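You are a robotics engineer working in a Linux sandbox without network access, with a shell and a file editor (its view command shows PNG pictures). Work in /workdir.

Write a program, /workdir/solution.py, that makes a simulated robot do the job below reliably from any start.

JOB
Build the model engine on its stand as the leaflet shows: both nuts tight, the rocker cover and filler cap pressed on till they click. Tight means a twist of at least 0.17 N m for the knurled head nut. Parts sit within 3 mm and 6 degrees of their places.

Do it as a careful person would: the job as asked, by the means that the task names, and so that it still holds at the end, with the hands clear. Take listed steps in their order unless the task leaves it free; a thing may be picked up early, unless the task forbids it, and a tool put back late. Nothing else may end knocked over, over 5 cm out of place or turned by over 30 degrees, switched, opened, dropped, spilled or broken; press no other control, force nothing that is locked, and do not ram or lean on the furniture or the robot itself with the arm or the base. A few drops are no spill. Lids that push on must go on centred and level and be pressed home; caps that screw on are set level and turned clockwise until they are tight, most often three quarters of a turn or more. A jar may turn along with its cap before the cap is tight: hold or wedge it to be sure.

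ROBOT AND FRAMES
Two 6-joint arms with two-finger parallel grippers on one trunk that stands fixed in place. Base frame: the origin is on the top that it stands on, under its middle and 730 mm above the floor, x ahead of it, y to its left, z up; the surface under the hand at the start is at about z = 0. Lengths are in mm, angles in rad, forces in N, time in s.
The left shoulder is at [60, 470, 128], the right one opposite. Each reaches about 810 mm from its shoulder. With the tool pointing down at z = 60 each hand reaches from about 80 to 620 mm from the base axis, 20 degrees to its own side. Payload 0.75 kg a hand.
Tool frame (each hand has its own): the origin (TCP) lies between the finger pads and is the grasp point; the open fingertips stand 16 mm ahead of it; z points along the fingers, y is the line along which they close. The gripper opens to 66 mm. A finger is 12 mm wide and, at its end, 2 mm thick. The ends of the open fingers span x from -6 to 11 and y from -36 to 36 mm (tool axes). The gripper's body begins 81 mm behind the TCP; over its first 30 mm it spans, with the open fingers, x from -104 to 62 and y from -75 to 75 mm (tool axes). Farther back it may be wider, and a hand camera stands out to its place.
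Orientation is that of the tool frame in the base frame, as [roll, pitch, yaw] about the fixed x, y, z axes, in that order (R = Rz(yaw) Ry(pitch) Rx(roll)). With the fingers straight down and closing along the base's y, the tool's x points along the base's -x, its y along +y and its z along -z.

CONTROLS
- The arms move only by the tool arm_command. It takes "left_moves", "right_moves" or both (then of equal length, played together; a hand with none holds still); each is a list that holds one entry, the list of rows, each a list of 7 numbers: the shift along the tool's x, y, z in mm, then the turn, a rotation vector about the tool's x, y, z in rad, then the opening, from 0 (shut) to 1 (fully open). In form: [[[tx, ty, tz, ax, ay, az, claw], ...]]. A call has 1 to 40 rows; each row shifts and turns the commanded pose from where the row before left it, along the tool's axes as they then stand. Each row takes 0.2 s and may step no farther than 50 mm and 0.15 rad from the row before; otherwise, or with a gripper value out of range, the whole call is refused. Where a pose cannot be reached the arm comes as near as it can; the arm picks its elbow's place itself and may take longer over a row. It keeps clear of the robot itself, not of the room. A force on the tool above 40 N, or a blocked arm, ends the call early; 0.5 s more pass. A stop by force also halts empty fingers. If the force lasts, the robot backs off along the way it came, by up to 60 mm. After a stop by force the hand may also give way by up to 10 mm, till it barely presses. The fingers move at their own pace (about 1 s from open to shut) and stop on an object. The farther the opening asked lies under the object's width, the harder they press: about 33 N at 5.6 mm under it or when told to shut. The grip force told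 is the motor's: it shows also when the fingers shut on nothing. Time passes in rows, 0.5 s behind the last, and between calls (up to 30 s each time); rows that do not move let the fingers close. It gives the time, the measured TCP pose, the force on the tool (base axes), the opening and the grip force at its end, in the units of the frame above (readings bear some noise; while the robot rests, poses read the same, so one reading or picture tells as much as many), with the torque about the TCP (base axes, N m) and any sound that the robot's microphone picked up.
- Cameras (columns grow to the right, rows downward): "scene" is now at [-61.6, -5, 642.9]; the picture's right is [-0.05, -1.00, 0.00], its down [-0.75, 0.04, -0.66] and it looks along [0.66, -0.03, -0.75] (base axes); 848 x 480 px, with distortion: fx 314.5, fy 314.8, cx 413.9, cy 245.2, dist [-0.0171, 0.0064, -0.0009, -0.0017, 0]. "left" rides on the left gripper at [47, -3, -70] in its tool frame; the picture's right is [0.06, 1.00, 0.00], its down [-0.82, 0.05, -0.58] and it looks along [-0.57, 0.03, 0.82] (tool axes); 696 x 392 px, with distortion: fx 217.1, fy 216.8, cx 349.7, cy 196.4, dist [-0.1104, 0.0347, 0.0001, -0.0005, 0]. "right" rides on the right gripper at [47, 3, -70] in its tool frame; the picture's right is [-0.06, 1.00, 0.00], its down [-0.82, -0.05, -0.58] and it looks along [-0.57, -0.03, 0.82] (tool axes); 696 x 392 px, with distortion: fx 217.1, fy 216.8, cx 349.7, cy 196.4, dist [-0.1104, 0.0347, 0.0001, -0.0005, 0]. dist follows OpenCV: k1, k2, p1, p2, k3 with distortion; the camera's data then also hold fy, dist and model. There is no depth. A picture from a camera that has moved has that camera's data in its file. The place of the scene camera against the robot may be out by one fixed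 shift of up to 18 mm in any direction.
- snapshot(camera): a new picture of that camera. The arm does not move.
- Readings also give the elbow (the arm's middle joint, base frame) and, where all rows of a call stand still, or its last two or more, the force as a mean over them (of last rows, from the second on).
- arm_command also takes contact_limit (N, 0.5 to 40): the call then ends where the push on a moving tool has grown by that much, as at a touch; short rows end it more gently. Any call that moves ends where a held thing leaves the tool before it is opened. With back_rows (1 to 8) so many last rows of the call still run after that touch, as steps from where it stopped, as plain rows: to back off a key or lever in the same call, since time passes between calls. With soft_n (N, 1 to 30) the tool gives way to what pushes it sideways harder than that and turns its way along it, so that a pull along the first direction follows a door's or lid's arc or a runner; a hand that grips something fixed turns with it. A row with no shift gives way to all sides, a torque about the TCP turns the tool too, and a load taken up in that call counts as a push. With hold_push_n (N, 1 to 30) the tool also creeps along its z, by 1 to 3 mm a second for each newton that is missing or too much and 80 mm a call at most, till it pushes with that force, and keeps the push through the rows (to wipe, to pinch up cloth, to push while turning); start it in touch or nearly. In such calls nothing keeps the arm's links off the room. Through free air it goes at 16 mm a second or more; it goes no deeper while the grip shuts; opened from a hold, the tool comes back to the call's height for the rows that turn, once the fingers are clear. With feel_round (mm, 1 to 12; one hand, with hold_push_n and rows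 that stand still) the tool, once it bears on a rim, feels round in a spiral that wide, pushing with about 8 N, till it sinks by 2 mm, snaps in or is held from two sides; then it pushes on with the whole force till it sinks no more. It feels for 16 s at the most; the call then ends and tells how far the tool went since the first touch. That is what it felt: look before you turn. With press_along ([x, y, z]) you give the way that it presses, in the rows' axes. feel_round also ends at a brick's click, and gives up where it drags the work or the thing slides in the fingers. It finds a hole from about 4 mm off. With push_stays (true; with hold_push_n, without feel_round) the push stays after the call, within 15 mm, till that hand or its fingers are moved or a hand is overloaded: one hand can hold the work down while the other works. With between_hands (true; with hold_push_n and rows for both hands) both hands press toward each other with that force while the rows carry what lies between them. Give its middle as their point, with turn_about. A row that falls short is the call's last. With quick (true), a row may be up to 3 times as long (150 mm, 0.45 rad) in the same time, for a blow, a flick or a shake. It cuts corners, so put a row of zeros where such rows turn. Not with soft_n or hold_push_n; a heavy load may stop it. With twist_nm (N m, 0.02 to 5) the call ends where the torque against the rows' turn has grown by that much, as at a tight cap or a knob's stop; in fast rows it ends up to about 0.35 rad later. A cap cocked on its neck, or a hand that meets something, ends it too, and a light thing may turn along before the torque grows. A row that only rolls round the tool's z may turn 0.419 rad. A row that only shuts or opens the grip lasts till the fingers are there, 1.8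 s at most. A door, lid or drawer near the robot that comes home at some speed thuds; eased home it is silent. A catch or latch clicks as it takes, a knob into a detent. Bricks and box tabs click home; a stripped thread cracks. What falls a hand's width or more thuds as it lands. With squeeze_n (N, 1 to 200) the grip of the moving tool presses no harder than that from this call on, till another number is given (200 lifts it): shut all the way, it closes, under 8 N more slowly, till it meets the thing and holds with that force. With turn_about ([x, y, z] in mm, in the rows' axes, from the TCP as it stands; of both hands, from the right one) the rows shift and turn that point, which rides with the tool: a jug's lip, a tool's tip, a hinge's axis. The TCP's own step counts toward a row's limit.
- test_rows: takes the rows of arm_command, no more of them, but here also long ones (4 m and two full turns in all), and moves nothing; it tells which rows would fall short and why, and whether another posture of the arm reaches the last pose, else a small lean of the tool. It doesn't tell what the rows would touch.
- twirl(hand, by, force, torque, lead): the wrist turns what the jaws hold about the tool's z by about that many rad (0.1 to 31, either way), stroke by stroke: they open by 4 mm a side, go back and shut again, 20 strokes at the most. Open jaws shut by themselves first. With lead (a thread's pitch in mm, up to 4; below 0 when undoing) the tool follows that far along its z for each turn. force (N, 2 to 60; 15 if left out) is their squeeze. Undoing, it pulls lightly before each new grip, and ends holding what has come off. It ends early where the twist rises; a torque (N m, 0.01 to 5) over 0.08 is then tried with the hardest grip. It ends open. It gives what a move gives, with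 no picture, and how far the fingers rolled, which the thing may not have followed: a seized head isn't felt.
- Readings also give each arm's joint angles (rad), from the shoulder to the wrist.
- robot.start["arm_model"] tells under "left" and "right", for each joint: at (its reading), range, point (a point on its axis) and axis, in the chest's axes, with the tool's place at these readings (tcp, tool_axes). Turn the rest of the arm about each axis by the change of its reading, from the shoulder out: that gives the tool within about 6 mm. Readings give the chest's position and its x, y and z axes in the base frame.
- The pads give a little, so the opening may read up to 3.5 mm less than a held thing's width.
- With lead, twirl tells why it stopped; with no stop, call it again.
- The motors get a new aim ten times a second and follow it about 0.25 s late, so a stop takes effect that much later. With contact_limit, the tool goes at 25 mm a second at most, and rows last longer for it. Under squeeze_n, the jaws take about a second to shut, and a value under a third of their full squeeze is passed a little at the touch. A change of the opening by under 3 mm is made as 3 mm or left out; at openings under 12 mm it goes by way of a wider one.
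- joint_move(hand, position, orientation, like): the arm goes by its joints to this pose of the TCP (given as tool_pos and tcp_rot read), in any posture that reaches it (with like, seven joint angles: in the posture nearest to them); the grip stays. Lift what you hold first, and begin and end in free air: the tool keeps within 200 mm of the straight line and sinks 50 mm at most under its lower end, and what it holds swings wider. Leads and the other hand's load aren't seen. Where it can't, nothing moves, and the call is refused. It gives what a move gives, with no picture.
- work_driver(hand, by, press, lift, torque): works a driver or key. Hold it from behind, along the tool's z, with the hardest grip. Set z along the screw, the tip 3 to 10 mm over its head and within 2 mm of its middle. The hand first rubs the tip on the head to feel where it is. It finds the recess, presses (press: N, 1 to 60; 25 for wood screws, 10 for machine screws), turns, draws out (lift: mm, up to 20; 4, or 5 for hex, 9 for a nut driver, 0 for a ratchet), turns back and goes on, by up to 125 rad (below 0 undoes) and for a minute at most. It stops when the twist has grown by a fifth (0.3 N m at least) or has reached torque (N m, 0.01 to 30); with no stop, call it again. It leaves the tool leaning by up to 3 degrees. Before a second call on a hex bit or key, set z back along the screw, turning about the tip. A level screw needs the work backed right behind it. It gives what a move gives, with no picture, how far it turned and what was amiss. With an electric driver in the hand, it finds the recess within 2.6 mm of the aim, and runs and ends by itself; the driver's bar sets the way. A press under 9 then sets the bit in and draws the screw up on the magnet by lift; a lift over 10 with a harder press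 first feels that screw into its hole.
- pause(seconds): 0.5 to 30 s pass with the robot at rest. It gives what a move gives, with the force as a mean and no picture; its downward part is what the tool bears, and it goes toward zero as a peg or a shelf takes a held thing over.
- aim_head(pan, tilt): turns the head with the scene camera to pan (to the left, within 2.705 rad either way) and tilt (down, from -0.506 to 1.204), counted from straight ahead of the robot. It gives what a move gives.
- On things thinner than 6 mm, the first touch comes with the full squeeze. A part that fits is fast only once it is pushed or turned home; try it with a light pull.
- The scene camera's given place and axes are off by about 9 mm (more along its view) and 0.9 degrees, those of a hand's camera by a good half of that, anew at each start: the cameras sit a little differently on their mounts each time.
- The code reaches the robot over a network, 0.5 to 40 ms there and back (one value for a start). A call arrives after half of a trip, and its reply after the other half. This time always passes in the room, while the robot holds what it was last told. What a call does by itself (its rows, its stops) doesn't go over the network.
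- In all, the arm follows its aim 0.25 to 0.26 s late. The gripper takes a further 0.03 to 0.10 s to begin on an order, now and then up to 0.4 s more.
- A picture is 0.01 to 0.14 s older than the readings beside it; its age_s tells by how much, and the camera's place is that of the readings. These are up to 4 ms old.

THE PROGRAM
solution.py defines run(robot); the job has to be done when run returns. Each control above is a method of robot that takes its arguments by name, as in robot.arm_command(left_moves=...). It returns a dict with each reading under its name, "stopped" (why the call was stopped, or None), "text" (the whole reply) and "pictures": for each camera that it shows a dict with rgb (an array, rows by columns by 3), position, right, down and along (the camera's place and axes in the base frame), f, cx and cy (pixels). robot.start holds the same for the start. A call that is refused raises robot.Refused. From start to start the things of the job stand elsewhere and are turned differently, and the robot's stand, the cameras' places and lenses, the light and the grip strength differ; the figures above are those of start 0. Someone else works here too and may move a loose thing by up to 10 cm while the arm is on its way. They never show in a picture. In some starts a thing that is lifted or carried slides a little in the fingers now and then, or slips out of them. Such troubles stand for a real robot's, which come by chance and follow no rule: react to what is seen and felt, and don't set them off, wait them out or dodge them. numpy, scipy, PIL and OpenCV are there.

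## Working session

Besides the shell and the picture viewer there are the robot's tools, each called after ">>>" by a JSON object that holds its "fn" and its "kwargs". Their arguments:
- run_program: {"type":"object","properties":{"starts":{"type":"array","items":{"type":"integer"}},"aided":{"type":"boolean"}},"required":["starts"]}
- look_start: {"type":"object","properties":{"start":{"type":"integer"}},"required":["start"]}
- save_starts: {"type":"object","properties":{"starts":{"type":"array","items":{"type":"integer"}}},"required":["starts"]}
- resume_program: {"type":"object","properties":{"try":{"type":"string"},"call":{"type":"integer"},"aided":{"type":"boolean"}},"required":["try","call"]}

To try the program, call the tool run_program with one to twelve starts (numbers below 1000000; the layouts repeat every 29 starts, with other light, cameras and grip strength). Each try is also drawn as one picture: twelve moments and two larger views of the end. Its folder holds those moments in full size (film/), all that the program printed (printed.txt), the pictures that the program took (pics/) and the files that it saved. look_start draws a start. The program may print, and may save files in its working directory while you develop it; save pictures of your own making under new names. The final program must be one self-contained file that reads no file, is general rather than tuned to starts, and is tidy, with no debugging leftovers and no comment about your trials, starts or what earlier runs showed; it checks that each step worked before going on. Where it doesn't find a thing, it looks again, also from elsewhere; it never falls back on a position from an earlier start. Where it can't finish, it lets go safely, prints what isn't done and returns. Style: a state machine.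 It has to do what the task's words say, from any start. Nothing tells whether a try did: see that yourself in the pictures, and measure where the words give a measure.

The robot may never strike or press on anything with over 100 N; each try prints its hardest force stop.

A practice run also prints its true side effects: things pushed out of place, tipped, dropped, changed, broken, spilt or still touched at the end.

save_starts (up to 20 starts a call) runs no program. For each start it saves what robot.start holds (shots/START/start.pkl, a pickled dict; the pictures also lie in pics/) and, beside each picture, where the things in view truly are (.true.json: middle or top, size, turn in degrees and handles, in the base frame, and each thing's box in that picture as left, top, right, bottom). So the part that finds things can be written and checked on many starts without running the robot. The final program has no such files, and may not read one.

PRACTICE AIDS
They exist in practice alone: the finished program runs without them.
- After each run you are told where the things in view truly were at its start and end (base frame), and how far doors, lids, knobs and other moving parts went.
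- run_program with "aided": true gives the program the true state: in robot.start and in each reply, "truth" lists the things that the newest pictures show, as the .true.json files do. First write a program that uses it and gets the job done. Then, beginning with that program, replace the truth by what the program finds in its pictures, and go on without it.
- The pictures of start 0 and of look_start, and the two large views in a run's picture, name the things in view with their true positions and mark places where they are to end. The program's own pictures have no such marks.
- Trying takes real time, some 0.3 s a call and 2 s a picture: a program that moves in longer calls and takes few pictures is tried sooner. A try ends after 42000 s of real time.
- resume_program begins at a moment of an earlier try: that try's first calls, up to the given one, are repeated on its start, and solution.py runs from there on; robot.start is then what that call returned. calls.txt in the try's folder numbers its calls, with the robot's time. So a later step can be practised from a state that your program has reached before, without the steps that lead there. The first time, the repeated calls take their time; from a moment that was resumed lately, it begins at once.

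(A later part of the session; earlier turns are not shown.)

```bash
cd /workdir && cat dev/harness.py dev/mech.py dev/runs.py dev/ov.py dev/plot.py dev/lib.py dev/tab.py
```

```text
import sys,pickle,time,os,traceback,glob
import numpy as np
sys.path[:0]=['/workdir/src']
import h_world as hw
np.set_printoptions(suppress=True,linewidth=220,precision=1)
class Rec:
    def __init__(s,robot,n=0):
        s._r=robot;s.Refused=robot.Refused;s.n=n;s.calls=[];s.views=[];s.truth=robot.start.get('truth') or [];s.start={k:v for k,v in robot.start.items() if k!='truth'};s.clock=robot.start.get('clock',0);s.t0=time.time()
    def __getattr__(s,name):
        if name.startswith('_'): raise AttributeError(name)
        def f(**k):
            s.n+=1;t0=time.time()
            try: r=dict(getattr(s._r,name)(**k))
            except s.Refused as e: print(f'  [{s.n}] REFUSED',name,e);raise
            t=r.pop('truth',None)
            if t and name=='snapshot': s.truth=t
            s.clock=r.get('clock',s.clock);s.calls.append((s.n,name,k,{a:b for a,b in r.items() if a!='pictures'},t,time.time()-t0))
            extra={a:b for a,b in r.items() if not a.startswith(('left','right','chest','head','clock','text','pictures','stopped','stops so','taken'))}
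            if r.get('stopped') or extra: print(f'  [{s.n}] {name}',r.get('stopped'),extra)
            return r
        return f
    def __reduce__(s): return (current,())
REC=[None]
def current(): return REC[0]
_vi=hw.View.__init__
def vi(self,world,camera,data):
    _vi(self,world,camera,data);r=REC[0]
    if r is not None:
        flush();r.last=(r.n,'scene' if camera is world.scene else [a.side for a in world.arms if a.camera is camera][0],self)
def flush():
    r=REC[0];l=r.__dict__.pop('last',None)
    if l: r.views.append((l[0],l[1],[(p.name,f.outline.pixels.astype('f4'),getattr(f,'hits',None),f.share,f.surprise,f.relative,getattr(f,'good',None)) for p,f in l[2].fits.items() if f.count>=14],l[2].camera.world))
hw.View.__init__=vi
def fits(v): return ' '.join(f'{p.name[-6:]}:{f.count},{f.share:.2f},{f.surprise:.1f}'+('' if getattr(f,'good',1) else '!') for p,f in v.fits.items() if f.count>=14)
def checkpoint(obj): os.makedirs('ck',exist_ok=True);pickle.dump(obj,open(f'ck/{REC[0].n}.pkl','wb'))
def main(robot,body,resume=None):
    sys.stdout=open('log.txt','w',buffering=1);r=REC[0]=Rec(robot,resume[1] if resume else 0)
    try: body(r,pickle.load(open(f'/workdir/runs/{resume[0]}/ck/{resume[1]}.pkl','rb')) if resume else None)
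    except Exception: traceback.print_exc(file=sys.stdout);print('CRASH',file=sys.__stdout__)
    flush();pickle.dump((r.calls,r.views),open('rec.pkl','wb'));print('END',r.n,r.clock,round(time.time()-r.t0),round(time.process_time()))
from harness import *
from j_plan import *
import harness
PARK={'left':pose((270,380,230),DOWN),'right':pose((300,-400,230),DOWN)}
MOVED=spread((25,25,1),(1,1,8))
def tname(n):
    for k in KINDS[::-1]+[STAND]:
        if (k.name in n and not(k.name=='head' and ('gasket' in n or 'nut' in n))): return k.name
def tpose(t):
    k=tname(t['name']);c=t['centre'];T=pose([c[0],c[1],t['foot_top_z'][0]],rot(t['yaw']*DEG*Z))
    return T@pose(8*X) if k=='stand' else T@pose(-3.5*Y) if k=='head' else T
class Mech:
    def __init__(s,robot):
        s.robot=robot;s.w=w=World(robot);s.i=0
        for a in w.arms: a.take_aim(a.linkage.angles(PARK[a.side]))
        robot.aim_head(pan=0,tilt=1.0);d=robot.snapshot(camera='scene')['pictures']['scene'];w.scene.put(GROUND,camera_pose(d),spread((7,7,11),.7))
        for t in robot.truth:
            k=tname(t['name'])
            if not k: continue
            p=next(p for p in [w.stand]+w.parts if p.name==k and not p.found);p.put(GROUND,tpose(t),spread((2,2,.4),(.2,.2,1.5)));p.found=True
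        g=w.named('gasket').world;w.board.put(GROUND,pose(g[:3,3]*(1,1,0),g[:3,:3])@spin(90*DEG)@pose((-30,-212,0)),spread((3,3,.1),(.01,.01,1)))
        v=View(w,w.scene,d)
        for p in [w.stand,w.named('block'),w.named('head'),w.named('gasket'),w.named('rocker cover'),w.board]: v.track(p)
        print(fits(v))
        for a,near in zip(w.arms,('block','head')):
            for p,yaw,lean,h in((w.named(near),-70,0,150),(w.named(near),60,0,130),(w.stand,100,25,190),(w.stand,0,20,190),(w.stand,-100,25,190)):
                d=(p.world[:3,3]-a.linkage.shoulder)*(1,1,0);R=rot(bearing(d)*Z)@rot(-lean*DEG*Y)@rot(yaw*DEG*Z)@DOWN
                T=lifted(a,pose(p.world[:3,3]*(1,1,0)+h*Z-unit(d)*h*np.tan(lean*DEG)*.7,R),0)
                s.fly(a,T);v=s.look(a,(p,MOVED),tag='cal')
                if not yaw: w.check_mount(a,robot.snapshot(camera=a.side)['pictures'][a.side])
            print(a.tool.errors[:2]/DEG,a.camera.local[:3,3]);s.fly(a,PARK[a.side])
    def look(s,arm,*focus,tag=''):
        w=s.w;v=w.view(arm)
        for p,lee in focus: v.track(p,lee)
        for p in w.present():
            if p not in v.fits and p.kind.ways<3 and not isinstance(p.parent,TrueTool) and (arm is None or length((inverse(arm.camera.world)@p.world)[:3,3])<300): v.track(p,None,.5)
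        print(f'  [{s.robot.n}] {tag} look',fits(v));return v
    def truth(s,p):
        c=apply(p.world,Z*p.kind.height/2);ts=[t for t in s.robot.truth if tname(t['name'])==p.name]
        if ts: t=min(ts,key=lambda t:length(t['centre']-c));return f"true {t['centre']} {t['foot_top_z']} y{t['yaw']} T{t['tilt']} | me {apply(p.world,(-8*(p.name=='stand'),3.5*(p.name=='head'),0)) } y{bearing(p.world[:3,0])/DEG:.1f} T{tilt_of(p.world)/DEG:.1f}"
    def fly(s,arm,goal,held=None):
        pts=hand_points(arm.opening if held is None else arm.width)
        if held: pts=np.vstack([pts,apply(held.local,held.shape.filling(10))])
        arm.follow(air_way(arm,Relief(s.w,[held]),goal,pts),1)
    def plan(s,part,seat):
        w=s.w;relief=Relief(w,[part]);k=part.kind;best=(np.inf,)
        low=pose(Z*{'piston':32,'gasket':5}.get(k.name,0))@seat
        for arm in w.arms:
            for g in grasps_of(k,(0,) if k.name=='nut' else (0,10,-10,20,-20,30,-30)):
                p1,p2=hand_points(g.wide if k.name!='head' else 33),hand_points(g.width+7)
                a=min(((awkwardness(arm,relief,part.world@t@g.tool,60,p1),i) for i,t in enumerate(alike(k))))
                if a[0]==np.inf: continue
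                b=min(((awkwardness(arm,relief,low@t@g.tool,k.depth+12-(low-seat)[2,3],p2)+(k.name=='nut')*.3*abs(arm.tool.motors_for(low@t@g.tool)[5]),i) for i,t in enumerate(alike(k))))
                c=a[0]+b[0]+abs(g.lean)*3
                if c<best[0]: best=(c,arm,g,alike(k)[a[1]],alike(k)[b[1]])
        print('plan',k.name,best[0],*((best[1].side,best[2].lean/DEG) if best[1:] else ()));return best[1:] or [None]*4
    def pick(s,arm,part,g,t):
        w=s.w;k=part.kind;arm.opening=g.wide if k.name!='head' else 33
        goal0=part.world@t@g.tool
        def goal():
            T=part.world@t@g.tool
            return T if k.ways<3 else part.world@t@spin(rotvec(goal0[:3,:3]@T[:3,:3].T)[2])@g.tool
        up=k.height-k.lowest
        s.fly(arm,pose((up+45)*Z)@goal());s.look(arm,(part,MOVED),tag='over')
        arm.go(pose((up+8)*Z)@goal(),still=1);s.look(arm,(part,MOVED),tag='near');print('   miss',twist_of(inverse(goal())@arm.tool.world)*(1,1,1,57,57,57))
        arm.go(pose(3*Z)@goal(),12,1);s.look(arm,(part,spread(2,1)),tag='at');print('   miss',twist_of(inverse(goal())@arm.tool.world)*(1,1,1,57,57,57))
        arm.go(goal());print('   miss',twist_of(inverse(goal())@arm.tool.world)*(1,1,1,57,57,57),arm.force)
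        if length((goal()-arm.tool.world)[:2,3])>.7: arm.trim(goal(),12*Z)
        ideal=inverse(goal())@part.world;print('   miss',twist_of(inverse(goal())@arm.tool.world)*(1,1,1,57,57,57),arm.force)
        arm.jaws(0,12 if k.name=='gasket' else 200);print('   width',arm.width,arm.reply[arm.side+'_finger_force'],s.robot.clock)
        part.hand_to(arm.tool);about=inverse(part.local)@pose(12*Z);part.loosen(spread((.7,1.5,.5),(1,1,1.5)),about);part.pin(arm.tool,ideal,spread((50,.2,50),(1,90,.4)),about)
        s.ideal=ideal;s.about=about
        s.look(arm,(part,spread(2,4)),tag='shut');s.inhand(arm,part)
        arm.go(pose(35*Z)@arm.tool.world,12,1);part.loosen(spread((.3,.05,.3),(.2,1,.1)),about);s.look(arm,(part,spread(3,6)),tag='lifted');s.inhand(arm,part)
    def inhand(s,arm,part): print('   inhand',twist_of(inverse(s.ideal@s.about)@part.local@s.about)*(1,1,1,57,57,57),arm.width,arm.force,s.truth(part))
    def place(s,arm,part,host,at,g,t):
        w=s.w;k=part.kind
        turn=t@g.tool@s.ideal
        def seat(h):
            T=host.world@pose(at)@turn@pose(h*Z)
            return T@spin(rotvec(T[:3,:3].T@part.world[:3,:3])[2]) if k.ways>2 and s.there else T
        tool=lambda h:seat(h)@inverse(part.local);s.there=False
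        def miss():
            m=inverse(host.world@pose(at))@part.world;return np.r_[m[:3,3],host.world[:3,:3].T@rotvec(part.world[:3,:3]@seat(0)[:3,:3].T)/DEG]
        def look(tag):
            part.loosen(spread((.15,.03,.15),(.1,.4,.05)),s.about);s.look(arm,(part,spread(3,6)),(host,spread((3,3,.3),(.2,.2,2))),tag=tag)
        s.fly(arm,lifted(arm,tool(k.depth+12),tool(k.depth+30)[2,3]),part);s.there=True;look('hover');s.inhand(arm,part)
        if k.name in('block','head','gasket'):
            for side in(-1,1):
                T=lifted(arm,pose(side*55*host.world[:3,1])@tool(k.depth+22),0);arm.go(T,still=1);look('side')
            arm.go(lifted(arm,tool(k.depth+22),0))
        arm.go(tool(k.depth+9),10,1);look('9');print('   miss',miss())
        if k.name in('block','head','gasket'): s.look(None,(part,None),tag='scene');print('   miss',miss())
        arm.go(tool(k.depth+3),5,1);look('3');print('   miss',miss(),s.truth(part))
        for i in range(5):
            m=miss()
            if length(m[:2])+abs(m[5])*(k.ways<3)<.4: break
            arm.trim(pose((seat(m[2])-part.world)[:3,3])@part.world@spin(-m[5]*DEG)@inverse(part.local),part.local[:3,3]);print('   trim',miss())
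        checkpoint(s)
        def down(h,stride=4):
            m=miss();arm.send(arm.aims_for(arm.straight_way(pose((h-m[2])*host.world[:3,2])@arm.tool.world,stride)),2);print(f'   [{s.robot.n}] down to {h:.1f}',miss(),arm.force)
        down(k.depth-5)
        if miss()[2]>k.depth-2.5: down(k.depth-7)
        look('entered');print(s.truth(part))
        if miss()[2]>k.depth-2.5 and k.name!='nut':
            arm.send([],3,hold_push_n=8,feel_round=3,press_along=(arm.tool.world[:3,:3].T@-Z).tolist());arm.aim_known=False;print('   feel',miss(),arm.force);look('felt');print(s.truth(part))
        rest={'piston':32,'gasket':5}.get(k.name,0)
        for i in range(6):
            before=miss()[2];down(max(rest-1.5,before-20),8)
            if before-miss()[2]<1 or miss()[2]<rest+.7: break
        look('down');s.inhand(arm,part)
        if k.name in('rocker cover','filler cap','exhaust stack','air cleaner','oil filter','radiator'):
            a0=arm.aim
            for f in (8,16,28) if k.name in('rocker cover','filler cap') else (8,):
                arm.send([a0+arm.lead_for(-f*Z*x,part.local[:3,3]) for x in(.7,1)],2);print('   press',f,miss(),arm.force)
            arm.send([a0]);look('pressed');s.inhand(arm,part)
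        if k.name=='nut':
            for i in range(4):
                r=s.robot.twirl(hand=arm.side,by=7,force=20,torque=.22,lead=1.0);arm.read(r);arm.aim_known=False;arm.opening=arm.width;print('   twirl',r['clock'],miss(),arm.force,arm.width);s.look(arm);print(s.truth(part),s.truth(w.stand))
                if r['stopped']: break
        part.hand_to(host);arm.jaws(g.width+8);part.loosen(spread((.5,.5,.5),1));part.local=part.local@pose(-rest*Z);part.loosen(spread((0,0,rest/4),0))
        arm.go(lifted(arm,arm.tool.world,arm.tool.world[2,3]+45),12,1);s.look(arm,(w.stand,spread((3,3,.3),(.2,.2,2))),(part,spread(3,4)),tag='done');print('   DONE',k.name,miss(),s.truth(part),'\n   stand',s.truth(w.stand),s.robot.clock)
    def run(s,last=99):
        w=s.w;steps=[(k,at) for k in KINDS for at in k.seats]
        while s.i<min(last,len(steps)):
            checkpoint(s);print(f'=== step {s.i} at call {s.robot.n}')
            k,at=steps[s.i];s.i+=1;host=w.named(k.host);part=next((p for p in w.parts if p.kind.name==k.name and p.found and p.seat is None),None)
            if part is None: continue
            arm,g,t0,t1=s.plan(part,host.world@pose(at))
            if arm is None: continue
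            for o in w.arms:
                if o is not arm and length((o.tool.world-PARK[o.side])[:3,3])>40: s.fly(o,PARK[o.side])
            s.pick(arm,part,g,t0);s.place(arm,part,host,at,g,t1);part.seat=at
def body(robot,s,last=99):
    if s:
        for p in s.w.parts: p.kind=KIND[p.name];p.shape=p.kind.shape
        s.w.stand.shape=STAND.shape
    (s or Mech(robot)).run(last)
import glob,pickle,json,cv2,numpy as np,os
def rundir(r): return f'/workdir/runs/{r}' if os.path.isdir(f'/workdir/runs/{r}') else sorted(glob.glob(f'/workdir/runs/{r}*'))[-1]
class Run:
    def __init__(s,r):
        s.d=rundir(r);s.calls,s.views=pickle.load(open(s.d+'/rec.pkl','rb'));s.by={c[0]:c for c in s.calls}
        fs=sorted(glob.glob(s.d+'/pics/*.png'),key=lambda f:int(os.path.basename(f).split('_')[0]));sn=[c[0] for c in s.calls if c[1]=='snapshot'];s.files=dict(zip(sn,fs[len(fs)-len(sn):]))
    def pic(s,n):
        d=json.load(open(s.files[n][:-3]+'json'));d['rgb']=cv2.imread(s.files[n])[...,::-1].copy();return d
# usage: ov.py run [-z zoom] [-c cols] [-p partname] [-n] calls...
import sys,pickle,glob,cv2,numpy as np,argparse
sys.path.insert(0,'/workdir/dev')
from plot import grid
ap=argparse.ArgumentParser();ap.add_argument('run');ap.add_argument('calls',nargs='+');ap.add_argument('-z',type=float,default=1);ap.add_argument('-c',type=int,default=2);ap.add_argument('-p');ap.add_argument('-n',action='store_true');ap.add_argument('-s',type=int,default=400);a=ap.parse_args()
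from runs import Run;R=Run(a.run);V={v[0]:v for v in R.views};ims=[];ns=[]
for c in a.calls: ns+=[n for n in V if int(c.split('-')[0])<=n<=int(c.split('-')[-1])]
for n in ns:
    _,cam,fs=V[n][:3];im=cv2.imread(R.files[n]);im=(255*(im/255.)**.75).astype(np.uint8);z=a.z;o=np.zeros(2);size=(int(696*z),int(392*z))
    if cam=='scene': o=np.array([76,44.])
    if a.p:
        f=[f for f in fs if a.p in f[0]];size=(a.s,a.s);o=((f[0][1].min(0)+f[0][1].max(0))/2 if f else np.array([348,150]))-a.s/2/z
    im=cv2.warpAffine(im,np.array([[z,0,-o[0]*z],[0,z,-o[1]*z]],float),size,flags=cv2.INTER_CUBIC if z>1 else cv2.INTER_AREA)
    for f in ([] if a.n else fs):
        for p,h in zip((f[1]-o)*z,f[2] if f[2] is not None else np.ones(len(f[1]))): cv2.circle(im,(int(p[0]*16),int(p[1]*16)),12 if z<=1 else 18,((0,255,0) if f[6] is not False else (0,255,255)) if h>.5 else (255,0,255),-1,cv2.LINE_AA,4)
    if cam!='scene': im=cv2.rotate(im,cv2.ROTATE_180)
    cv2.putText(im,str(n),(4,16),0,.6,(0,255,255),2);ims.append(im)
grid(ims,min(a.c,len(ims)))
import numpy as np,cv2
COL=[(200,0,0),(0,0,220),(0,150,0),(0,140,220),(150,0,150),(120,120,0),(0,0,0)]
def plot(series,title='',w=480,h=240,line=True):
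    im=np.full((h,w,3),255,np.uint8);S=[(np.arange(len(s)),np.array(s)) if not isinstance(s,tuple) else (np.array(s[0]),np.array(s[1])) for s in series]
    x0,x1=min(s[0].min() for s in S),max(s[0].max() for s in S);y0,y1=min(s[1].min() for s in S),max(s[1].max() for s in S)
    f=lambda x,y:np.c_[40+(x-x0)/(x1-x0+1e-9)*(w-50),h-18-(y-y0)/(y1-y0+1e-9)*(h-36)].astype(np.int32)
    if y0<0<y1: cv2.polylines(im,[f(np.array([x0,x1]),np.zeros(2))],0,(180,180,180))
    for s,c in zip(S,COL):
        p=f(*s)
        if line: cv2.polylines(im,[p],0,c,1,cv2.LINE_AA)
        for a in p: cv2.circle(im,tuple(map(int,a)),2,c,-1)
    for t,p in((title,(60,12)),(f'{y1:.3g}',(0,22)),(f'{y0:.3g}',(0,h-18)),(f'{x0:.3g}',(40,h-3)),(f'{x1:.3g}',(w-40,h-3))): cv2.putText(im,t,p,0,.4,(0,0,0))
    return im
def grid(ims,n,out='/workdir/pics/a.png'):
    ims=list(ims)+[ims[0]*0]*(-len(ims)%n);cv2.imwrite(out,np.vstack([np.hstack(ims[i:i+n]) for i in range(0,len(ims),n)]))
import numpy as np, json, cv2, time, pickle
from scipy.spatial.transform import Rotation as Rot
DOWN=np.diag([-1.,1,-1])
def rz(a): return Rot.from_euler('z',a,degrees=True).as_matrix()
def ry(a): return Rot.from_euler('y',a,degrees=True).as_matrix()
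def rx(a): return Rot.from_euler('x',a,degrees=True).as_matrix()
def pose(r,h):
    return np.array(r[h+'_tool_pos'],float), Rot.from_euler('xyz',r[h+'_tcp_rot']).as_matrix()
def rows_to(p0,R0,p1,R1,claw,step=40,astep=0.12):
    rv=Rot.from_matrix(R0.T@R1).as_rotvec()
    n=int(max(1,np.ceil(np.linalg.norm(p1-p0)/step),np.ceil(np.linalg.norm(rv)/astep)))
    rows=[];R=R0
    for i in range(n):
        rows.append([*map(float,R.T@(p1-p0)/n),*map(float,rv/n),claw]); R=R@Rot.from_rotvec(rv/n).as_matrix()
    return rows
def loadpic(path):
    d=json.load(open(path.replace('.png','.json'))); d['rgb']=cv2.imread(path)[...,::-1].copy(); return d
def K(d): return np.array([[d['f'],0,d['cx']],[0,d['fy'],d['cy']],[0,0,1]])
def ray(d,uv):
    x=cv2.undistortPointsIter(np.array(uv,float).reshape(-1,1,2),K(d),np.array(d['dist'],float),None,None,(3,50,1e-6)).reshape(-1,2)
    return np.c_[x,np.ones(len(x))]@np.array([d['right'],d['down'],d['along']])
def onz(d,uv,z):
    r=ray(d,uv);p=np.array(d['position']); return p+r*((z-p[2])/r[:,2:])
class Bot:
    def __init__(s,robot): s.robot=robot; s.r=robot.start; s.claw={'left':1,'right':1}; s.log=[]; s.c={h:pose(s.r,h) for h in ('left','right')}
    def go(s,h,p,R=DOWN,claw=None,step=40,**k):
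        if claw is not None: s.claw[h]=claw
        rows=rows_to(*s.c[h],np.array(p,float),R,s.claw[h],step); s.c[h]=(np.array(p,float),R)
        return s.cmd(h,rows,note=f'go {np.round(p,1)}',**k)
    def cmd(s,h,rows,note='',**k):
        r=s.r=s.robot.arm_command(**{h+'_moves':[rows]},**k)
        print(h,note,'->',r[h+'_tool_pos'],r[h+'_tcp_rot'],'F',r[h+'_wrist_force'],'w',r[h+'_width'],r[h+'_finger_force'],r['stopped'],r['clock'])
        return r
    def snap(s,c,tag=''):
        o=s.robot.snapshot(camera=c); p=o['pictures'][c]
        s.log.append(dict(cmd=dict(s.c),cam=c,tag=tag,pic=p,truth=o.get('truth'),r={k:v for k,v in s.r.items() if k not in('pictures','truth','text')}))
        return p
    def save(s): pickle.dump(s.log,open('log.pkl','wb'))
SH={'left':np.array([60,470.]),'right':np.array([60,-470.])}
def wrap(a): return (a+180)%360-180
def radial(h,p): d=np.array(p[:2])-SH[h]; return np.degrees(np.arctan2(d[1],d[0]))
def split(h,p,R):
    z=R[:,2];ax=np.cross([0,0,-1],z);n=np.linalg.norm(ax)
    lean=ax/max(n,1e-12)*np.arctan2(n,-z[2])
    Y=Rot.from_rotvec(-lean).as_matrix()@R@DOWN
    a=radial(h,p)
    return lean,a+wrap(np.degrees(np.arctan2(Y[1,0],Y[0,0]))-a)
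def path(h,p0,R0,p1,R1,claw,step=40,astep=0.13):
    l0,y0=split(h,p0,R0);l1,y1=split(h,p1,R1)
    n=int(max(1,np.ceil(np.linalg.norm(p1-p0)/step),np.ceil((np.linalg.norm(l1-l0)+abs(np.radians(y1-y0)))/astep)))
    rows=[];R=R0
    for i in range(1,n+1):
        t=i/n;Rn=Rot.from_rotvec(l0+(l1-l0)*t).as_matrix()@rz(y0+(y1-y0)*t)@DOWN
        rows.append([*map(float,R.T@(p1-p0)/n),*map(float,Rot.from_matrix(R.T@Rn).as_rotvec()),claw]);R=Rn
    return rows
def _go(s,h,p,R=DOWN,claw=None,step=40,astep=.14,**k):
    if claw is not None: s.claw[h]=claw
    rows=path(h,*s.c[h],np.array(p,float),R,s.claw[h],step,astep); s.c[h]=(np.array(p,float),R)
    for i in range(0,len(rows),40): r=s.cmd(h,rows[i:i+40],note=f'go {np.round(p,1)}',**k)
    return r
Bot.go=_go
def things(tr,name): return [t for t in tr if name in t['name']]
import json,glob,sys
for s in list(range(32))+[58,59]:
    T={}
    for c in ['scene','left','right']:
        try: d=json.load(open(f'shots/{s}/pics/000_{c}.true.json'))
        except: continue
        for t in d['things']:
            T[(t['name'],tuple(t['centre']))]=t
    print('==',s,len(T))
    o=[]
    for (n,c),t in sorted(T.items()):
        n=n.replace('model ','').split()
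        n=n[-1] if n[-1] not in('core',) else n[0]
        o.append(f"{n}({c[0]:.0f},{c[1]:.0f},{c[2]:.0f}"+(f" y{t['yaw']:.0f}" if n in('stand','block','gasket','head','cover','radiator') or t['tilt'] else '')+(f" T{t['tilt']}" if t['tilt'] else '')+")")
    print(' '.join(o))
```

```bash
cd /workdir && ls runs/012_start13 runs/012_start13/film | head -50; cat runs/012_start13/log.txt | cut -c1-200 | sed -n 1,90p
```

```text
runs/012_start13:
calls.txt
ck
film
film.png
log.txt
pics
printed.txt
rec.pkl
solution.py

runs/012_start13/film:
00_0s.png
01_32s.png
02_55s.png
03_79s.png
04_103s.png
05_134s.png
06_157s.png
07_197s.png
08_248s.png
09_308s.png
10_363s.png
11_442s.png
stand:352,0.83,1.2 block:292,0.89,2.2 head:301,0.85,1.1 gasket:224,0.90,0.1  cover:120,0.84,0.6 board:259,0.97,1.5
  [6] cal look block:221,0.93,3.0 gasket:201,0.87,1.0
  [8] cal look block:270,0.87,1.6 diator:55,0.68,1.2 gasket:111,0.93,1.1
  [10] cal look stand:316,0.77,2.1
  [12] cal look stand:319,0.78,1.3
  [15] cal look stand:264,0.76,1.2
[[ 2.5 -0.2  0.3 -6.1  0.7 -0.1]
 [ 0.  -0.2  0.1  0.1  0.3  0. ]] [ 45.9  -3.8 -72.9]
  [18] cal look head:293,0.77,1.3  cover:47,0.82,1.4
  [20] cal look head:281,0.80,0.8  cover:82,0.71,1.1
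  [22] cal look stand:245,0.69,1.5
  [24] cal look stand:293,0.73,1.9
  [27] cal look stand:330,0.66,0.9
[[-0.1  0.4 -0.   0.3 -0.7  3. ]
 [ 0.  -0.2  0.1 -0.  -0.   0. ]] [ 50.3   2.  -68.8]
=== step 0 at call 28
plan radiator 0.6764009383193164 left 0.0
  [30] over look diator:128,0.72,4.2 block:250,0.90,1.2 gasket:203,0.90,1.4
  [32] near look diator:128,0.74,2.2 block:250,0.92,1.3 gasket:190,0.92,1.0
   miss [  0.4   0.1 -23.3  -0.1  -0.   -0.3]
  [34] at look diator:124,0.69,2.1 block:232,0.89,1.5 gasket:183,0.88,0.8
   miss [-0.9 -0.4 -3.2 -0.1 -0.3  0.2]
   miss [-0.8 -0.5  0.9  0.1 -0.1  0.2] [ 0.1 -0.2  2. ]
   miss [-0.8 -0.4  1.   0.1 -0.1  0.2] [0.1 1.4 1.9]
   width 54.7 32.6 65.2
  [38] shut look diator:106,0.67,0.8 block:227,0.91,0.9 gasket:148,0.89,0.3
   inhand [-0.7  0.  -1.8  0.2 -0.1 -0.2] 54.7 [ 1.3 -0.2  1.8] true [450.0, 284.0, 54.0] [9.0, 99.0] y-92.0 T0 | me [448.9 284.2   7.9] y-91.3 T0.6
  [40] lifted look diator:106,0.78,0.6 block:199,0.91,0.7 gasket:141,0.90,0.4
   inhand [-0.8  0.  -1.7  0.3  0.2 -0.2] 54.7 [ 0.  -1.  -3.8] true [450.0, 285.0, 88.0] [43.0, 133.0] y-92.0 T0 | me [448.3 284.9  41.8] y-91.3 T1.1
  [42] hover look diator:90,0.82,0.4 stand:110,0.77,1.4
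   inhand [-0.9  0.  -1.7  0.2  0.2 -0.2] 54.7 [ 1.6 -3.   2.3] true [292.0, -14.0, 110.0] [65.0, 155.0] y12.0 T1 | me [293.6 -14.8  61.5] y12.6 T0.6
  [44] 9 look diator:66,0.88,0.6 stand:105,0.73,1.0  cover:120,0.87,2.9
   miss [ 3.   1.1 19.1  0.2 -0.4  0.1]
  [46] 3 look diator:64,0.90,0.4 stand:100,0.77,1.1  cover:113,0.91,1.6
   miss [ 0.5 -0.1 12.4  0.1  0.2  0.2] true [292.0, -14.0, 84.0] [38.0, 129.0] y13.0 T1 | me [294.2 -15.2  35.9] y12.9 T0.9
   trim [-0.1  0.2 12.6  0.2  0.2  0.3]
   trim [ 0.2 -1.2 12.9 -0.1  0.1  0.1]
   trim [-0.3 -1.3 14.1 -0.1  0.1  0.1]
   trim [-0.6  1.  14.1  0.3  0.2 -0.2]
   trim [ 0.7  0.1 14.1  0.1 -0.1 -0.2]
   [52] down to 5.3 [-0.7  0.9  7.8  0.4  0.   0.1] [ 1.8 -5.2  0.7]
  [53] entered look diator:63,0.89,0.3 stand:97,0.75,0.9  cover:110,0.89,1.5
true [293.0, -14.0, 79.0] [34.0, 124.0] y12.0 T1 | me [295.1 -15.8  31.4] y12.7 T0.9
   [54] down to -1.5 [-0.8  0.9 -0.3  0.6  0.1  0.2] [ 1.3 -3.9  1.2]
  [55] down look diator:57,0.89,0.3 stand:97,0.74,0.9  cover:101,0.88,0.7
   inhand [-0.8  0.  -2.2  0.3  0.  -0.3] 54.7 [ 1.3 -3.9  1.2] true [294.0, -14.0, 71.0] [25.0, 116.0] y13.0 T1 | me [295.4 -15.6  23.1] y12.8 T1.1
   press 8 [-0.7  0.9 -0.6  0.6  0.1  0.2] [ 2.4 -4.9 11.2]
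  [58] pressed look diator:56,0.90,0.2 stand:96,0.75,0.9  cover:100,0.90,1.3
   inhand [-0.8  0.  -2.3  0.3  0.  -0.3] 54.7 [-0.8  2.6 -1.5] true [294.0, -13.0, 70.0] [25.0, 116.0] y13.0 T1 | me [295.1 -14.8  23.2] y13.0 T1.0
  [61] done look stand:107,0.78,0.4 diator:83,0.86,2.4
   DONE radiator [ 0.1 -0.1 -1.9  0.3 -0.3  0.5] true [294.0, -13.0, 70.0] [25.0, 116.0] y13.0 T1 | me [294.7 -14.9  22. ] y13.2 T0.8 
   stand true [207.0, -33.0, 68.0] [5.0, 131.0] y-168.0 T1 | me [208.3 -34.6   6.8] y-167.3 T0.8 87.4
=== step 1 at call 61
plan oil filter 2.3038777099793246 left -20.0
  [63] over look filter:68,0.77,0.4 stand:90,0.89,1.2 diator:92,0.80,5.7 block:198,0.90,1.8 gasket:90,0.95,0.7
  [65] near look filter:68,0.84,1.2 stand:87,0.85,1.2 diator:39,0.63,0.9 block:93,0.90,1.1 gasket:103,0.95,0.8
   miss [ -7.3   0.3 -20.1  -0.1   0.   -0. ]
  [67] at look filter:70,0.82,1.1 stand:67,0.88,1.0 diator:21,0.85,2.1 block:56,0.84,0.8 gasket:113,0.93,0.7
   miss [-0.8  1.4 -2.7 -0.4  0.2  0. ]
   miss [-0.8 -0.9 -0.5  0.3 -0.  -0. ] [-0.2 -1.2  1.7]
   miss [ 1.4  0.9  0.1 -0.1  0.4 -0. ] [-0.7  0.   1.3]
   width 18.4 33.4 97.5
  [71] shut look filter:41,0.92,1.1 stand:76,0.88,0.9 diator:25,0.69,1.4 block:66,0.80,1.0 gasket:112,0.92,0.5
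   inhand [-1.  -0.1 -1.4  0.3 -0.8 -0. ] 18.4 [ 0.3 -1.3  1.9] true [371.0, 70.0, 26.0] [9.0, 43.0] y15.0 T0 | me [369.6  69.5   9.4] y15.0 T0.7
  [73] lifted look filter:42,0.94,0.4 stand:96,0.82,0.4 diator:72,0.66,1.6 block:142,0.90,0.8 gasket:101,0.95,0.4
   inhand [-1.  -0.1 -1.4  0.2 -1.2 -0. ] 18.4 [-0.4 -1.1 -2.9] true [370.0, 70.0, 61.0] [44.0, 78.0] y15.0 T0 | me [369.2  69.2  44.9] y14.9 T1.1
  [75] hover look filter:41,0.86,1.0 stand:204,0.73,1.0 diator:16,0.20,0.1!
   inhand [-0.8 -0.1 -1.7  0.3 -1.  -0. ] 18.4 [ 0.  -0.7  1.6] true [243.0, 17.0, 80.0] [63.0, 97.0] y-17.0 T1 | me [242.8  16.6  64.1] y-17.2 T0.7
  [77] 9 look filter:41,0.88,0.8 stand:190,0.69,0.8
   miss [-1.   0.3 19.9  0.1  0.   0. ]
  [79] 3 look filter:42,0.87,0.6 stand:168,0.70,0.9
   miss [ 0.2 -0.7 13.4 -0.1  0.   0. ] true [241.0, 17.0, 52.0] [35.0, 70.0] y-17.0 T1 | me [241.2  17.   37. ] y-17.1 T1.1
   trim [ 0.5 -0.8 12.2 -0.3 -0.1  0. ]
   trim [ 0.5 -0.8 12.2 -0.3 -0.1  0. ]
   trim [-0.1 -0.9 12.1 -0.3  0.1  0. ]
   trim [-0.3  1.4 12.6  0.3  0.1  0. ]
   trim [ 0.9  1.6 12.5  0.4 -0.1  0. ]
   [85] down to 5.6 [ 0.3  2.2 11.6  0.7 -0.1  0. ] [-0.4  4.3 10.3]
   [86] down to 3.6 [ 0.5  3.1 11.7  1.1 -0.   0. ] [-1.9  5.1 14.3]
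  [87] entered look filter:44,0.89,2.9 stand:184,0.74,0.9
true [242.0, 15.0, 51.0] [33.0, 69.0] y-17.0 T4 | me [242.   14.5  35.3] y-17.1 T1.1
  [88] arm_command stopped in row 3 (left hand): it sank and bears again, or is held from two sides; the commanded pose is now the measured one {'the left tool went since the first touch': [-0.6, 1.9,
   feel [ 0.7  1.1  2.4  1.  -0.   0. ] [0.8 0.2 2.7]
  [89] felt look filter:27,0.84,0.9 stand:152,0.68,0.7
true [241.0, 16.0, 42.0] [24.0, 59.0] y-17.0 T3 | me [241.5  15.6  26. ] y-16.9 T1.3
   [91] down to -1.5 [0.6 0.8 2.6 0.6 0.  0. ] [-1.5  4.3  8.1]
  [92] down look filter:27,0.90,0.8 stand:152,0.70,0.7
   inhand [-0.4 -0.  -2.7  0.4  1.7 -0. ] 18.4 [-1.5  4.3  8.1] true [242.0, 16.0, 42.0] [24.0, 59.0] y-17.0 T3 | me [241.5  16.   26.1] y-17.1 T1.1
   press 8 [0.6 0.6 2.7 0.3 0.  0. ] [-1.3  1.8 15.7]
  [95] pressed look filter:27,0.89,0.7 stand:151,0.69,0.7
```

View /workdir/start0/pics/000_scene.png

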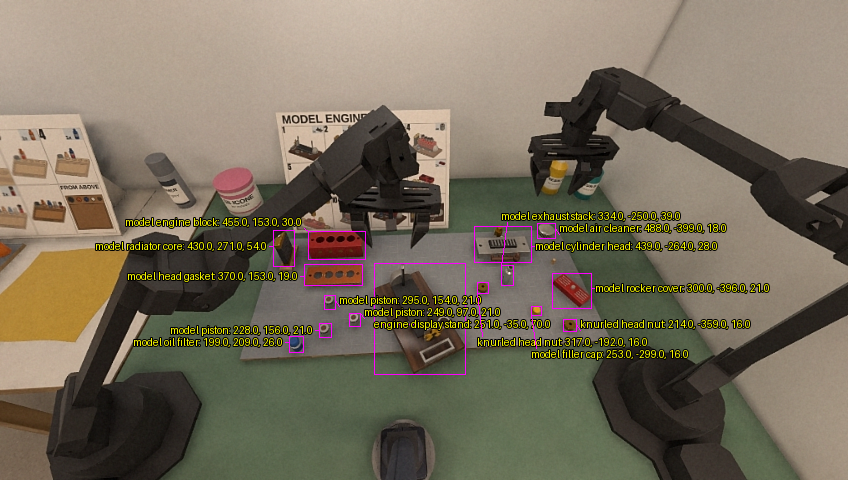

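```bash
cd /workdir && cat runs/012_start13/log.txt | cut -c1-190 | sed -n '/=== step 3/,/=== step 12/p' | grep -v "trim\|   miss" | head -130
```

```text
=== step 3 at call 137
plan piston inf
=== step 4 at call 137
plan piston inf
=== step 5 at call 137
plan piston 0.5612269327401374 left 0.0
  [139] over look piston:71,0.66,1.3 gasket:27,0.95,0.5
  [141] near look piston:71,0.56,0.8 gasket:31,0.90,0.3
  [143] at look piston:71,0.43,0.7 stand:28,0.52,0.8 gasket:34,0.92,0.3
   width 18.4 33.2 176.2
  [147] shut look piston:44,0.38,0.4!
   inhand [-0.5  0.  -1.1 -0.1 -0.1 -0. ] 18.4 [ 0.7 -0.8  2.2] true [222.0, 209.0, 21.0] [9.0, 33.0] y7.0 T0 | me [220.9 206.8   8.8] y6.9 T0.1
  [149] lifted look piston:43,0.37,0.9!
   inhand [-0.5  0.  -1.1 -0.1 -0.1 -0. ] 18.4 [-0.5 -0.1 -3.2] true [220.0, 208.0, 57.0] [45.0, 69.0] y7.0 T0 | me [219.6 206.5  44.5] y6.8 T0.4
  [151] hover look piston:44,0.58,1.1 block:113,0.89,0.3 stand:68,0.75,1.1 diator:32,0.94,2.6
   inhand [-1.   0.1 -1.3  0.2  1.1  0. ] 18.4 [-2.4  8.7 -2. ] true [210.0, -32.0, 134.0] [122.0, 147.0] y58.0 T1 | me [211.1 -33.7 122.2] y57.5 T0.4
  [153] 9 look piston:44,0.58,0.4 block:114,0.84,0.5 stand:70,0.71,0.8 diator:29,0.96,0.9
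  [155] 3 look piston:44,0.57,0.3 block:109,0.83,0.3 stand:70,0.70,0.5 diator:29,0.92,0.5
   [159] down to 37.0 [ 0.   0.3 33.8  0.2  0.1 -0. ] [-0.4  3.1  0.6]
  [160] entered look piston:37,0.47,0.1 block:106,0.75,0.4 stand:65,0.67,1.3 diator:30,0.88,0.5
true [209.0, -33.0, 98.0] [85.0, 111.0] y58.0 T3 | me [210.6 -33.8  85.5] y57.9 T1.2
   [161] down to 30.5 [ 0.1 -0.5 32.5 -0.2  0.1 -0. ] [ 0.7 -1.8 12.4]
  [162] down look piston:37,0.49,0.1 block:108,0.78,0.7 stand:65,0.67,1.2 diator:30,0.93,0.6
   inhand [-0.9  0.1 -1.3  0.3  1.9  0. ] 18.4 [ 0.7 -1.8 12.4] true [210.0, -33.0, 97.0] [84.0, 109.0] y58.0 T3 | me [210.7 -34.2  84.1] y57.8 T1.2
  [165] done look stand:77,0.73,0.7 diator:43,0.95,1.6 block:161,0.82,1.4
   DONE piston [-0.1 -0.4  0.6 -0.3  0.3 -0. ] true [211.0, -33.0, 73.0] [61.0, 86.0] y57.0 T1 | me [211.3 -34.1  52.1] y57.8 T1.2 
   stand true [207.0, -33.0, 68.0] [5.0, 131.0] y-168.0 T1 | me [208.4 -34.4   7. ] y-167.2 T1.1 192.7
=== step 6 at call 165
plan piston 1.4938888730586943 left 10.0
  [167] over look piston:51,0.77,0.6 stand:57,0.86,0.8 diator:54,0.93,8.3 gasket:80,0.94,1.1
  [169] near look piston:71,0.70,1.0 stand:69,0.90,1.1 diator:27,0.77,1.6 gasket:80,0.94,0.6
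  [171] at look piston:71,0.67,0.5 stand:66,0.89,1.0 diator:20,0.86,1.7 gasket:76,0.95,0.4
   width 18.1 32.9 202.7
  [175] shut look piston:41,0.60,1.6 stand:59,0.88,1.1 diator:16,0.87,1.7 gasket:17,0.97,0.2
   inhand [ 1.3  0.   0.1 -0.1 -0.8  0. ] 18.1 [-2.5  3.1  1.9] true [379.0, 0.0, 21.0] [9.0, 33.0] y76.0 T0 | me [379.1   0.9   8.1] y76.2 T1.5
  [177] lifted look piston:40,0.60,1.3 stand:71,0.89,0.5 diator:30,0.85,1.1 gasket:18,0.96,0.4
   inhand [ 1.1  0.   0.  -0.2 -2.5 -0. ] 18.1 [ 1.   0.  -2.1] true [379.0, 1.0, 54.0] [42.0, 66.0] y76.0 T0 | me [378.9   2.4  40.8] y75.9 T3.4
  [179] hover look piston:43,0.52,1.1 block:92,0.93,1.4 stand:62,0.73,1.3 diator:89,0.71,2.6
   inhand [ 1.3 -0.   0.2 -0.3 -1.5 -0. ] 18.1 [  1.9 -10.9   1.7] true [235.0, -28.0, 138.0] [125.0, 151.0] y-137.0 T4 | me [235.3 -29.1 126. ] y-137.1 T2.3
  [181] 9 look piston:44,0.54,0.8 block:100,0.91,1.0 stand:60,0.75,1.1 diator:65,0.70,2.7
  [183] 3 look piston:43,0.54,0.5 block:95,0.91,1.0 stand:58,0.75,0.9 diator:60,0.79,2.8
   [189] down to 37.0 [ 1.2 -0.7 39.2  0.1 -0.4  0. ] [0.1 1.2 2. ]
  [190] entered look piston:41,0.50,1.2 block:97,0.80,1.8 stand:55,0.74,3.6 diator:56,0.78,2.4
true [236.0, -28.0, 104.0] [91.0, 116.0] y-137.0 T3 | me [232.9 -29.4  91.9] y-136.8 T3.7
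   [191] down to 30.5 [-1.  -0.7 29.9  1.7  4.3  0. ] [ 0.2 -0.8  4.4]
  [192] down look piston:35,0.37,0.5! block:95,0.81,1.9 stand:53,0.71,3.5 diator:49,0.84,2.0  cover:119,0.91,2.2
   inhand [ 0.7 -0.3  0.7  2.8 -4.4  0.5] 18.1 [ 0.2 -0.8  4.4] true [236.0, -28.0, 95.0] [83.0, 108.0] y-137.0 T3 | me [233.5 -29.3  83.1] y-136.4 T3.4
  [195] done look stand:82,0.78,0.9 diator:89,0.71,2.5 block:144,0.75,2.0
   DONE piston [-4.2  0.6 -1.2  1.6  4.2  0. ] true [212.0, -33.0, 74.0] [61.0, 86.0] y57.0 T1 | me [231.8 -28.5  51.2] y-136.4 T3.4 
   stand true [207.0, -33.0, 68.0] [5.0, 131.0] y-168.0 T1 | me [208.5 -34.4   7. ] y-167.2 T1.1 226.5
=== step 7 at call 195
plan gasket 3.450791162332531 left 0.0
  [197] over look gasket:210,0.94,1.2 diator:74,0.68,1.3
  [199] near look gasket:207,0.94,1.0 diator:37,0.84,3.3
  [201] at look gasket:201,0.94,1.1 diator:31,0.89,2.3
   width 51.9 10.0 235.3
  [204] shut look gasket:186,0.93,0.9 diator:17,0.98,1.1
   inhand [-0.7 -0.  -2.8 -0.3  0.5  0.1] 51.9 [-2.   2.7  1.4] true [385.0, 167.0, 19.0] [18.0, 20.0] y-91.0 T0 | me [385.2 167.   18.5] y-91.2 T0.6
  [206] lifted look gasket:186,0.86,0.3 diator:26,0.96,1.1
   inhand [-0.7 -0.  -2.9 -0.4  0.3  0.1] 51.9 [ 0.   0.5 -2.7] true [385.0, 167.0, 54.0] [53.0, 56.0] y-91.0 T0 | me [384.7 166.4  53.8] y-91.1 T0.3
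  [208] hover look gasket:187,0.88,0.3
   inhand [-0.7 -0.  -2.9 -0.5  0.3  0.1] 51.9 [-2.   8.2 -2.4] true [197.0, -34.0, 158.0] [156.0, 160.0] y13.0 T1 | me [197.1 -35.5 157.6] y12.9 T1.0
  [210] side look gasket:187,0.82,0.4 stand:18,0.75,0.5 block:84,0.85,4.5
  [212] side look gasket:186,0.83,0.2 diator:22,0.95,1.0 block:27,0.99,2.5
  [215] 9 look gasket:187,0.90,0.2
  [216] scene look gasket:70,0.58,0.5 stand:90,0.83,0.7 block:65,0.63,0.5 head:301,0.86,0.3  cover:98,0.89,0.7
  [218] 3 look gasket:187,0.90,0.1 diator:20,0.90,0.9
   [219] down to 30.0 [ 0.7  0.1 29.9  0.  -0.  -0. ] [-0.6 -0.2  1.3]
  [220] entered look gasket:173,0.92,0.3 diator:32,0.81,1.9
true [198.0, -35.0, 123.0] [120.0, 125.0] y12.0 T1 | me [197.2 -37.  123.8] y12.8 T1.0
   [221] down to 11.0 [ 0.1  0.7 11.7  0.2  0.2 -0.2] [ 0.1 -0.6  3.6]
   [222] down to 3.5 [ 0.5  1.5  9.   0.3  0.2 -0.2] [-0.1 -0.3  8.4]
   [223] down to 3.5 [ 0.5  1.5  9.   0.3  0.2 -0.2] [-0.5  0.4  8. ]
  [224] down look gasket:176,0.92,1.0 stand:49,0.80,0.8 diator:56,0.81,2.0
   inhand [-1.  -0.1 -3.4 -0.7 -5.8  0.1] 51.9 [-0.5  0.4  8. ] true [199.0, -36.0, 102.0] [92.0, 112.0] y13.0 T8 | me [198.5 -37.4 102.2] y12.7 T7.6
  [227] done look stand:90,0.74,0.5 gasket:194,0.88,1.7 diator:68,0.88,1.6
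   DONE gasket [ 0.   0.9  1.7 -0.4  0.6 -0.1] true [199.0, -36.0, 94.0] [92.0, 97.0] y12.0 T1 | me [199.2 -37.2  94.5] y12.7 T1.7 
   stand true [207.0, -33.0, 68.0] [5.0, 131.0] y-168.0 T1 | me [208.5 -34.6   7. ] y-167.2 T1.1 259.5
=== step 8 at call 227
plan head 0.8471163378000297 right 0.0
  [230] over look head:237,0.80,1.3  cover:120,0.88,1.6
  [232] near look head:188,0.81,0.8  cover:120,0.85,1.4
  [234] at look head:173,0.83,0.8  cover:116,0.83,1.1
   width 22.2 32.9 271.8
  [237] shut look head:148,0.79,0.8  cover:112,0.82,0.6
   inhand [ 0.5 -0.1  0.2  0.1  0.1 -0.1] 22.2 [-2.  -1.8  4.2] true [446.0, -251.0, 28.0] [9.0, 47.0] y-91.0 T0 | me [ 448.7 -252.1    8.3] y-90.9 T0.4
  [239] lifted look head:148,0.77,0.7  cover:120,0.85,0.9
   inhand [ 0.5 -0.1  0.2 -0.1  0.  -0.1] 22.2 [-0.3  0.5 -3.8] true [445.0, -251.0, 61.0] [42.0, 81.0] y-91.0 T0 | me [ 448.1 -252.3   41.9] y-90.7 T0.6
  [242] hover look head:146,0.69,1.3
   inhand [ 0.5 -0.1 -0.1 -0.2  0.3 -0.1] 22.2 [-1.2 -5.3 -2.2] true [200.0, -39.0, 175.0] [153.0, 197.0] y-168.0 T2 | me [202.4 -39.8 156.9] y-167.8 T1.4
  [244] side look head:147,0.68,0.9 stand:17,0.73,2.9 gasket:65,0.49,3.5!
  [246] side look head:147,0.73,0.5 stand:18,0.55,1.4 gasket:57,0.78,1.2
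  [249] 9 look head:146,0.71,0.3
  [250] scene look head:78,0.65,2.7 stand:101,0.87,0.8 block:17,0.97,0.3 gasket:36,0.16,0.1!  cover:84,0.71,0.5
  [252] 3 look head:146,0.72,0.3
   [258] down to 28.5 [-0.8 -2.3 34.8 -0.6  0.5 -0.1] [ 0.1  1.1 13.4]
   [259] down to 26.5 [-2.2 -3.5 34.9 -1.2  0.9  0. ] [-0.7 -0.1 15.4]
  [260] entered look head:148,0.77,2.2
true [198.0, -35.0, 148.0] [126.0, 169.0] y-168.0 T2 | me [199.9 -35.7 129.1] y-167.2 T1.3
  [261] arm_command stopped in row 3 (right hand): it sank and bears again, or is held from two sides; the commanded pose is now the measured one {'the right tool went since the first touch'
   feel [-3.  -0.9  5.9 -4.9  3.6  0.4] [-0.1  3.1  4.3]
  [262] felt look head:130,0.76,2.5 stand:20,0.54,1.6
true [199.0, -39.0, 118.0] [92.0, 145.0] y-167.0 T5 | me [200.8 -39.2  99.5] y-166.9 T5.5
   [264] down to -1.5 [-2.4 -0.7  5.9 -5.4  2.8  0.4] [ 0.   2.5 13. ]
  [265] down look head:132,0.73,1.8 stand:20,0.49,1.3
   inhand [ 0.7 -0.1 -0.  -0.6 -2.3  0.1] 22.2 [ 0.   2.5 13. ] true [199.0, -39.0, 118.0] [92.0, 145.0] y-167.0 T5 | me [200.4 -39.1  99.7] y-166.9 T5.7
  [268] done look stand:35,0.53,0.7 head:183,0.80,1.7
   DONE head [-0.6  0.6  2.9  1.   1.2  0.2] true [199.0, -38.0, 116.0] [93.0, 138.0] y-167.0 T3 | me [200.3 -39.8  97.4] y-167.0 T2.6 
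   stand true [207.0, -33.0, 68.0] [5.0, 131.0] y-167.0 T1 | me [208.3 -34.2   7.1] y-167.3 T1.1 313.6
=== step 9 at call 268
plan nut inf
=== step 10 at call 268
plan nut inf
=== step 11 at call 268
plan rocker cover 0.8332815974161054 right 0.0
  [270] over look  cover:110,0.84,2.1 diator:35,0.84,2.1
  [272] near look  cover:114,0.75,2.0 stand:95,0.44,1.3!
  [274] at look  cover:118,0.79,1.4 stand:106,0.45,0.8!
   width 32.9 33.3 324.0
  [278] shut look  cover:97,0.77,1.0 stand:99,0.43,0.6!
   inhand [-0.3 -0.  -0.6  0.1  0.5  0.1] 32.9 [-0.8 -0.7  5.9] true [345.0, -224.0, 21.0] [9.0, 33.0] y-91.0 T0 | me [ 346.7 -225.     8.7] y-90.8 T0.4
  [280] lifted look  cover:97,0.78,0.3 diator:16,0.98,2.8
   inhand [-0.2 -0.  -0.6  0.1  0.4  0.1] 32.9 [ 0.4  0.4 -3.8] true [345.0, -224.0, 55.0] [43.0, 68.0] y-91.0 T0 | me [ 346.5 -226.6   42.3] y-90.7 T0.9
  [282] hover look  cover:98,0.82,0.4 head:114,0.62,1.6 stand:22,0.91,2.3
   inhand [-0.2 -0.  -0.6 -0.   0.6  0.1] 32.9 [-1.5 -5.  -2.3] true [195.0, -34.0, 166.0] [151.0, 180.0] y-167.0 T3 | me [197.2 -34.8 153.2] y-167.2 T2.2
  [284] 9 look  cover:98,0.74,0.6 head:94,0.53,1.0 stand:23,0.91,1.5 diator:20,0.92,1.5
  [286] 3 look  cover:98,0.75,0.2 head:83,0.57,0.9 stand:24,0.83,1.0 diator:32,0.70,0.9
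   [287] down to 2.0 [ 0.   0.6  1.2  0.4  0.1 -0.1] [0.4 0.2 0.5]
  [288] entered look  cover:98,0.79,0.3 head:91,0.61,1.3 diator:37,0.73,1.9
true [196.0, -34.0, 131.0] [116.0, 146.0] y-167.0 T4 | me [198.  -35.2 119.4] y-167.3 T3.2
```

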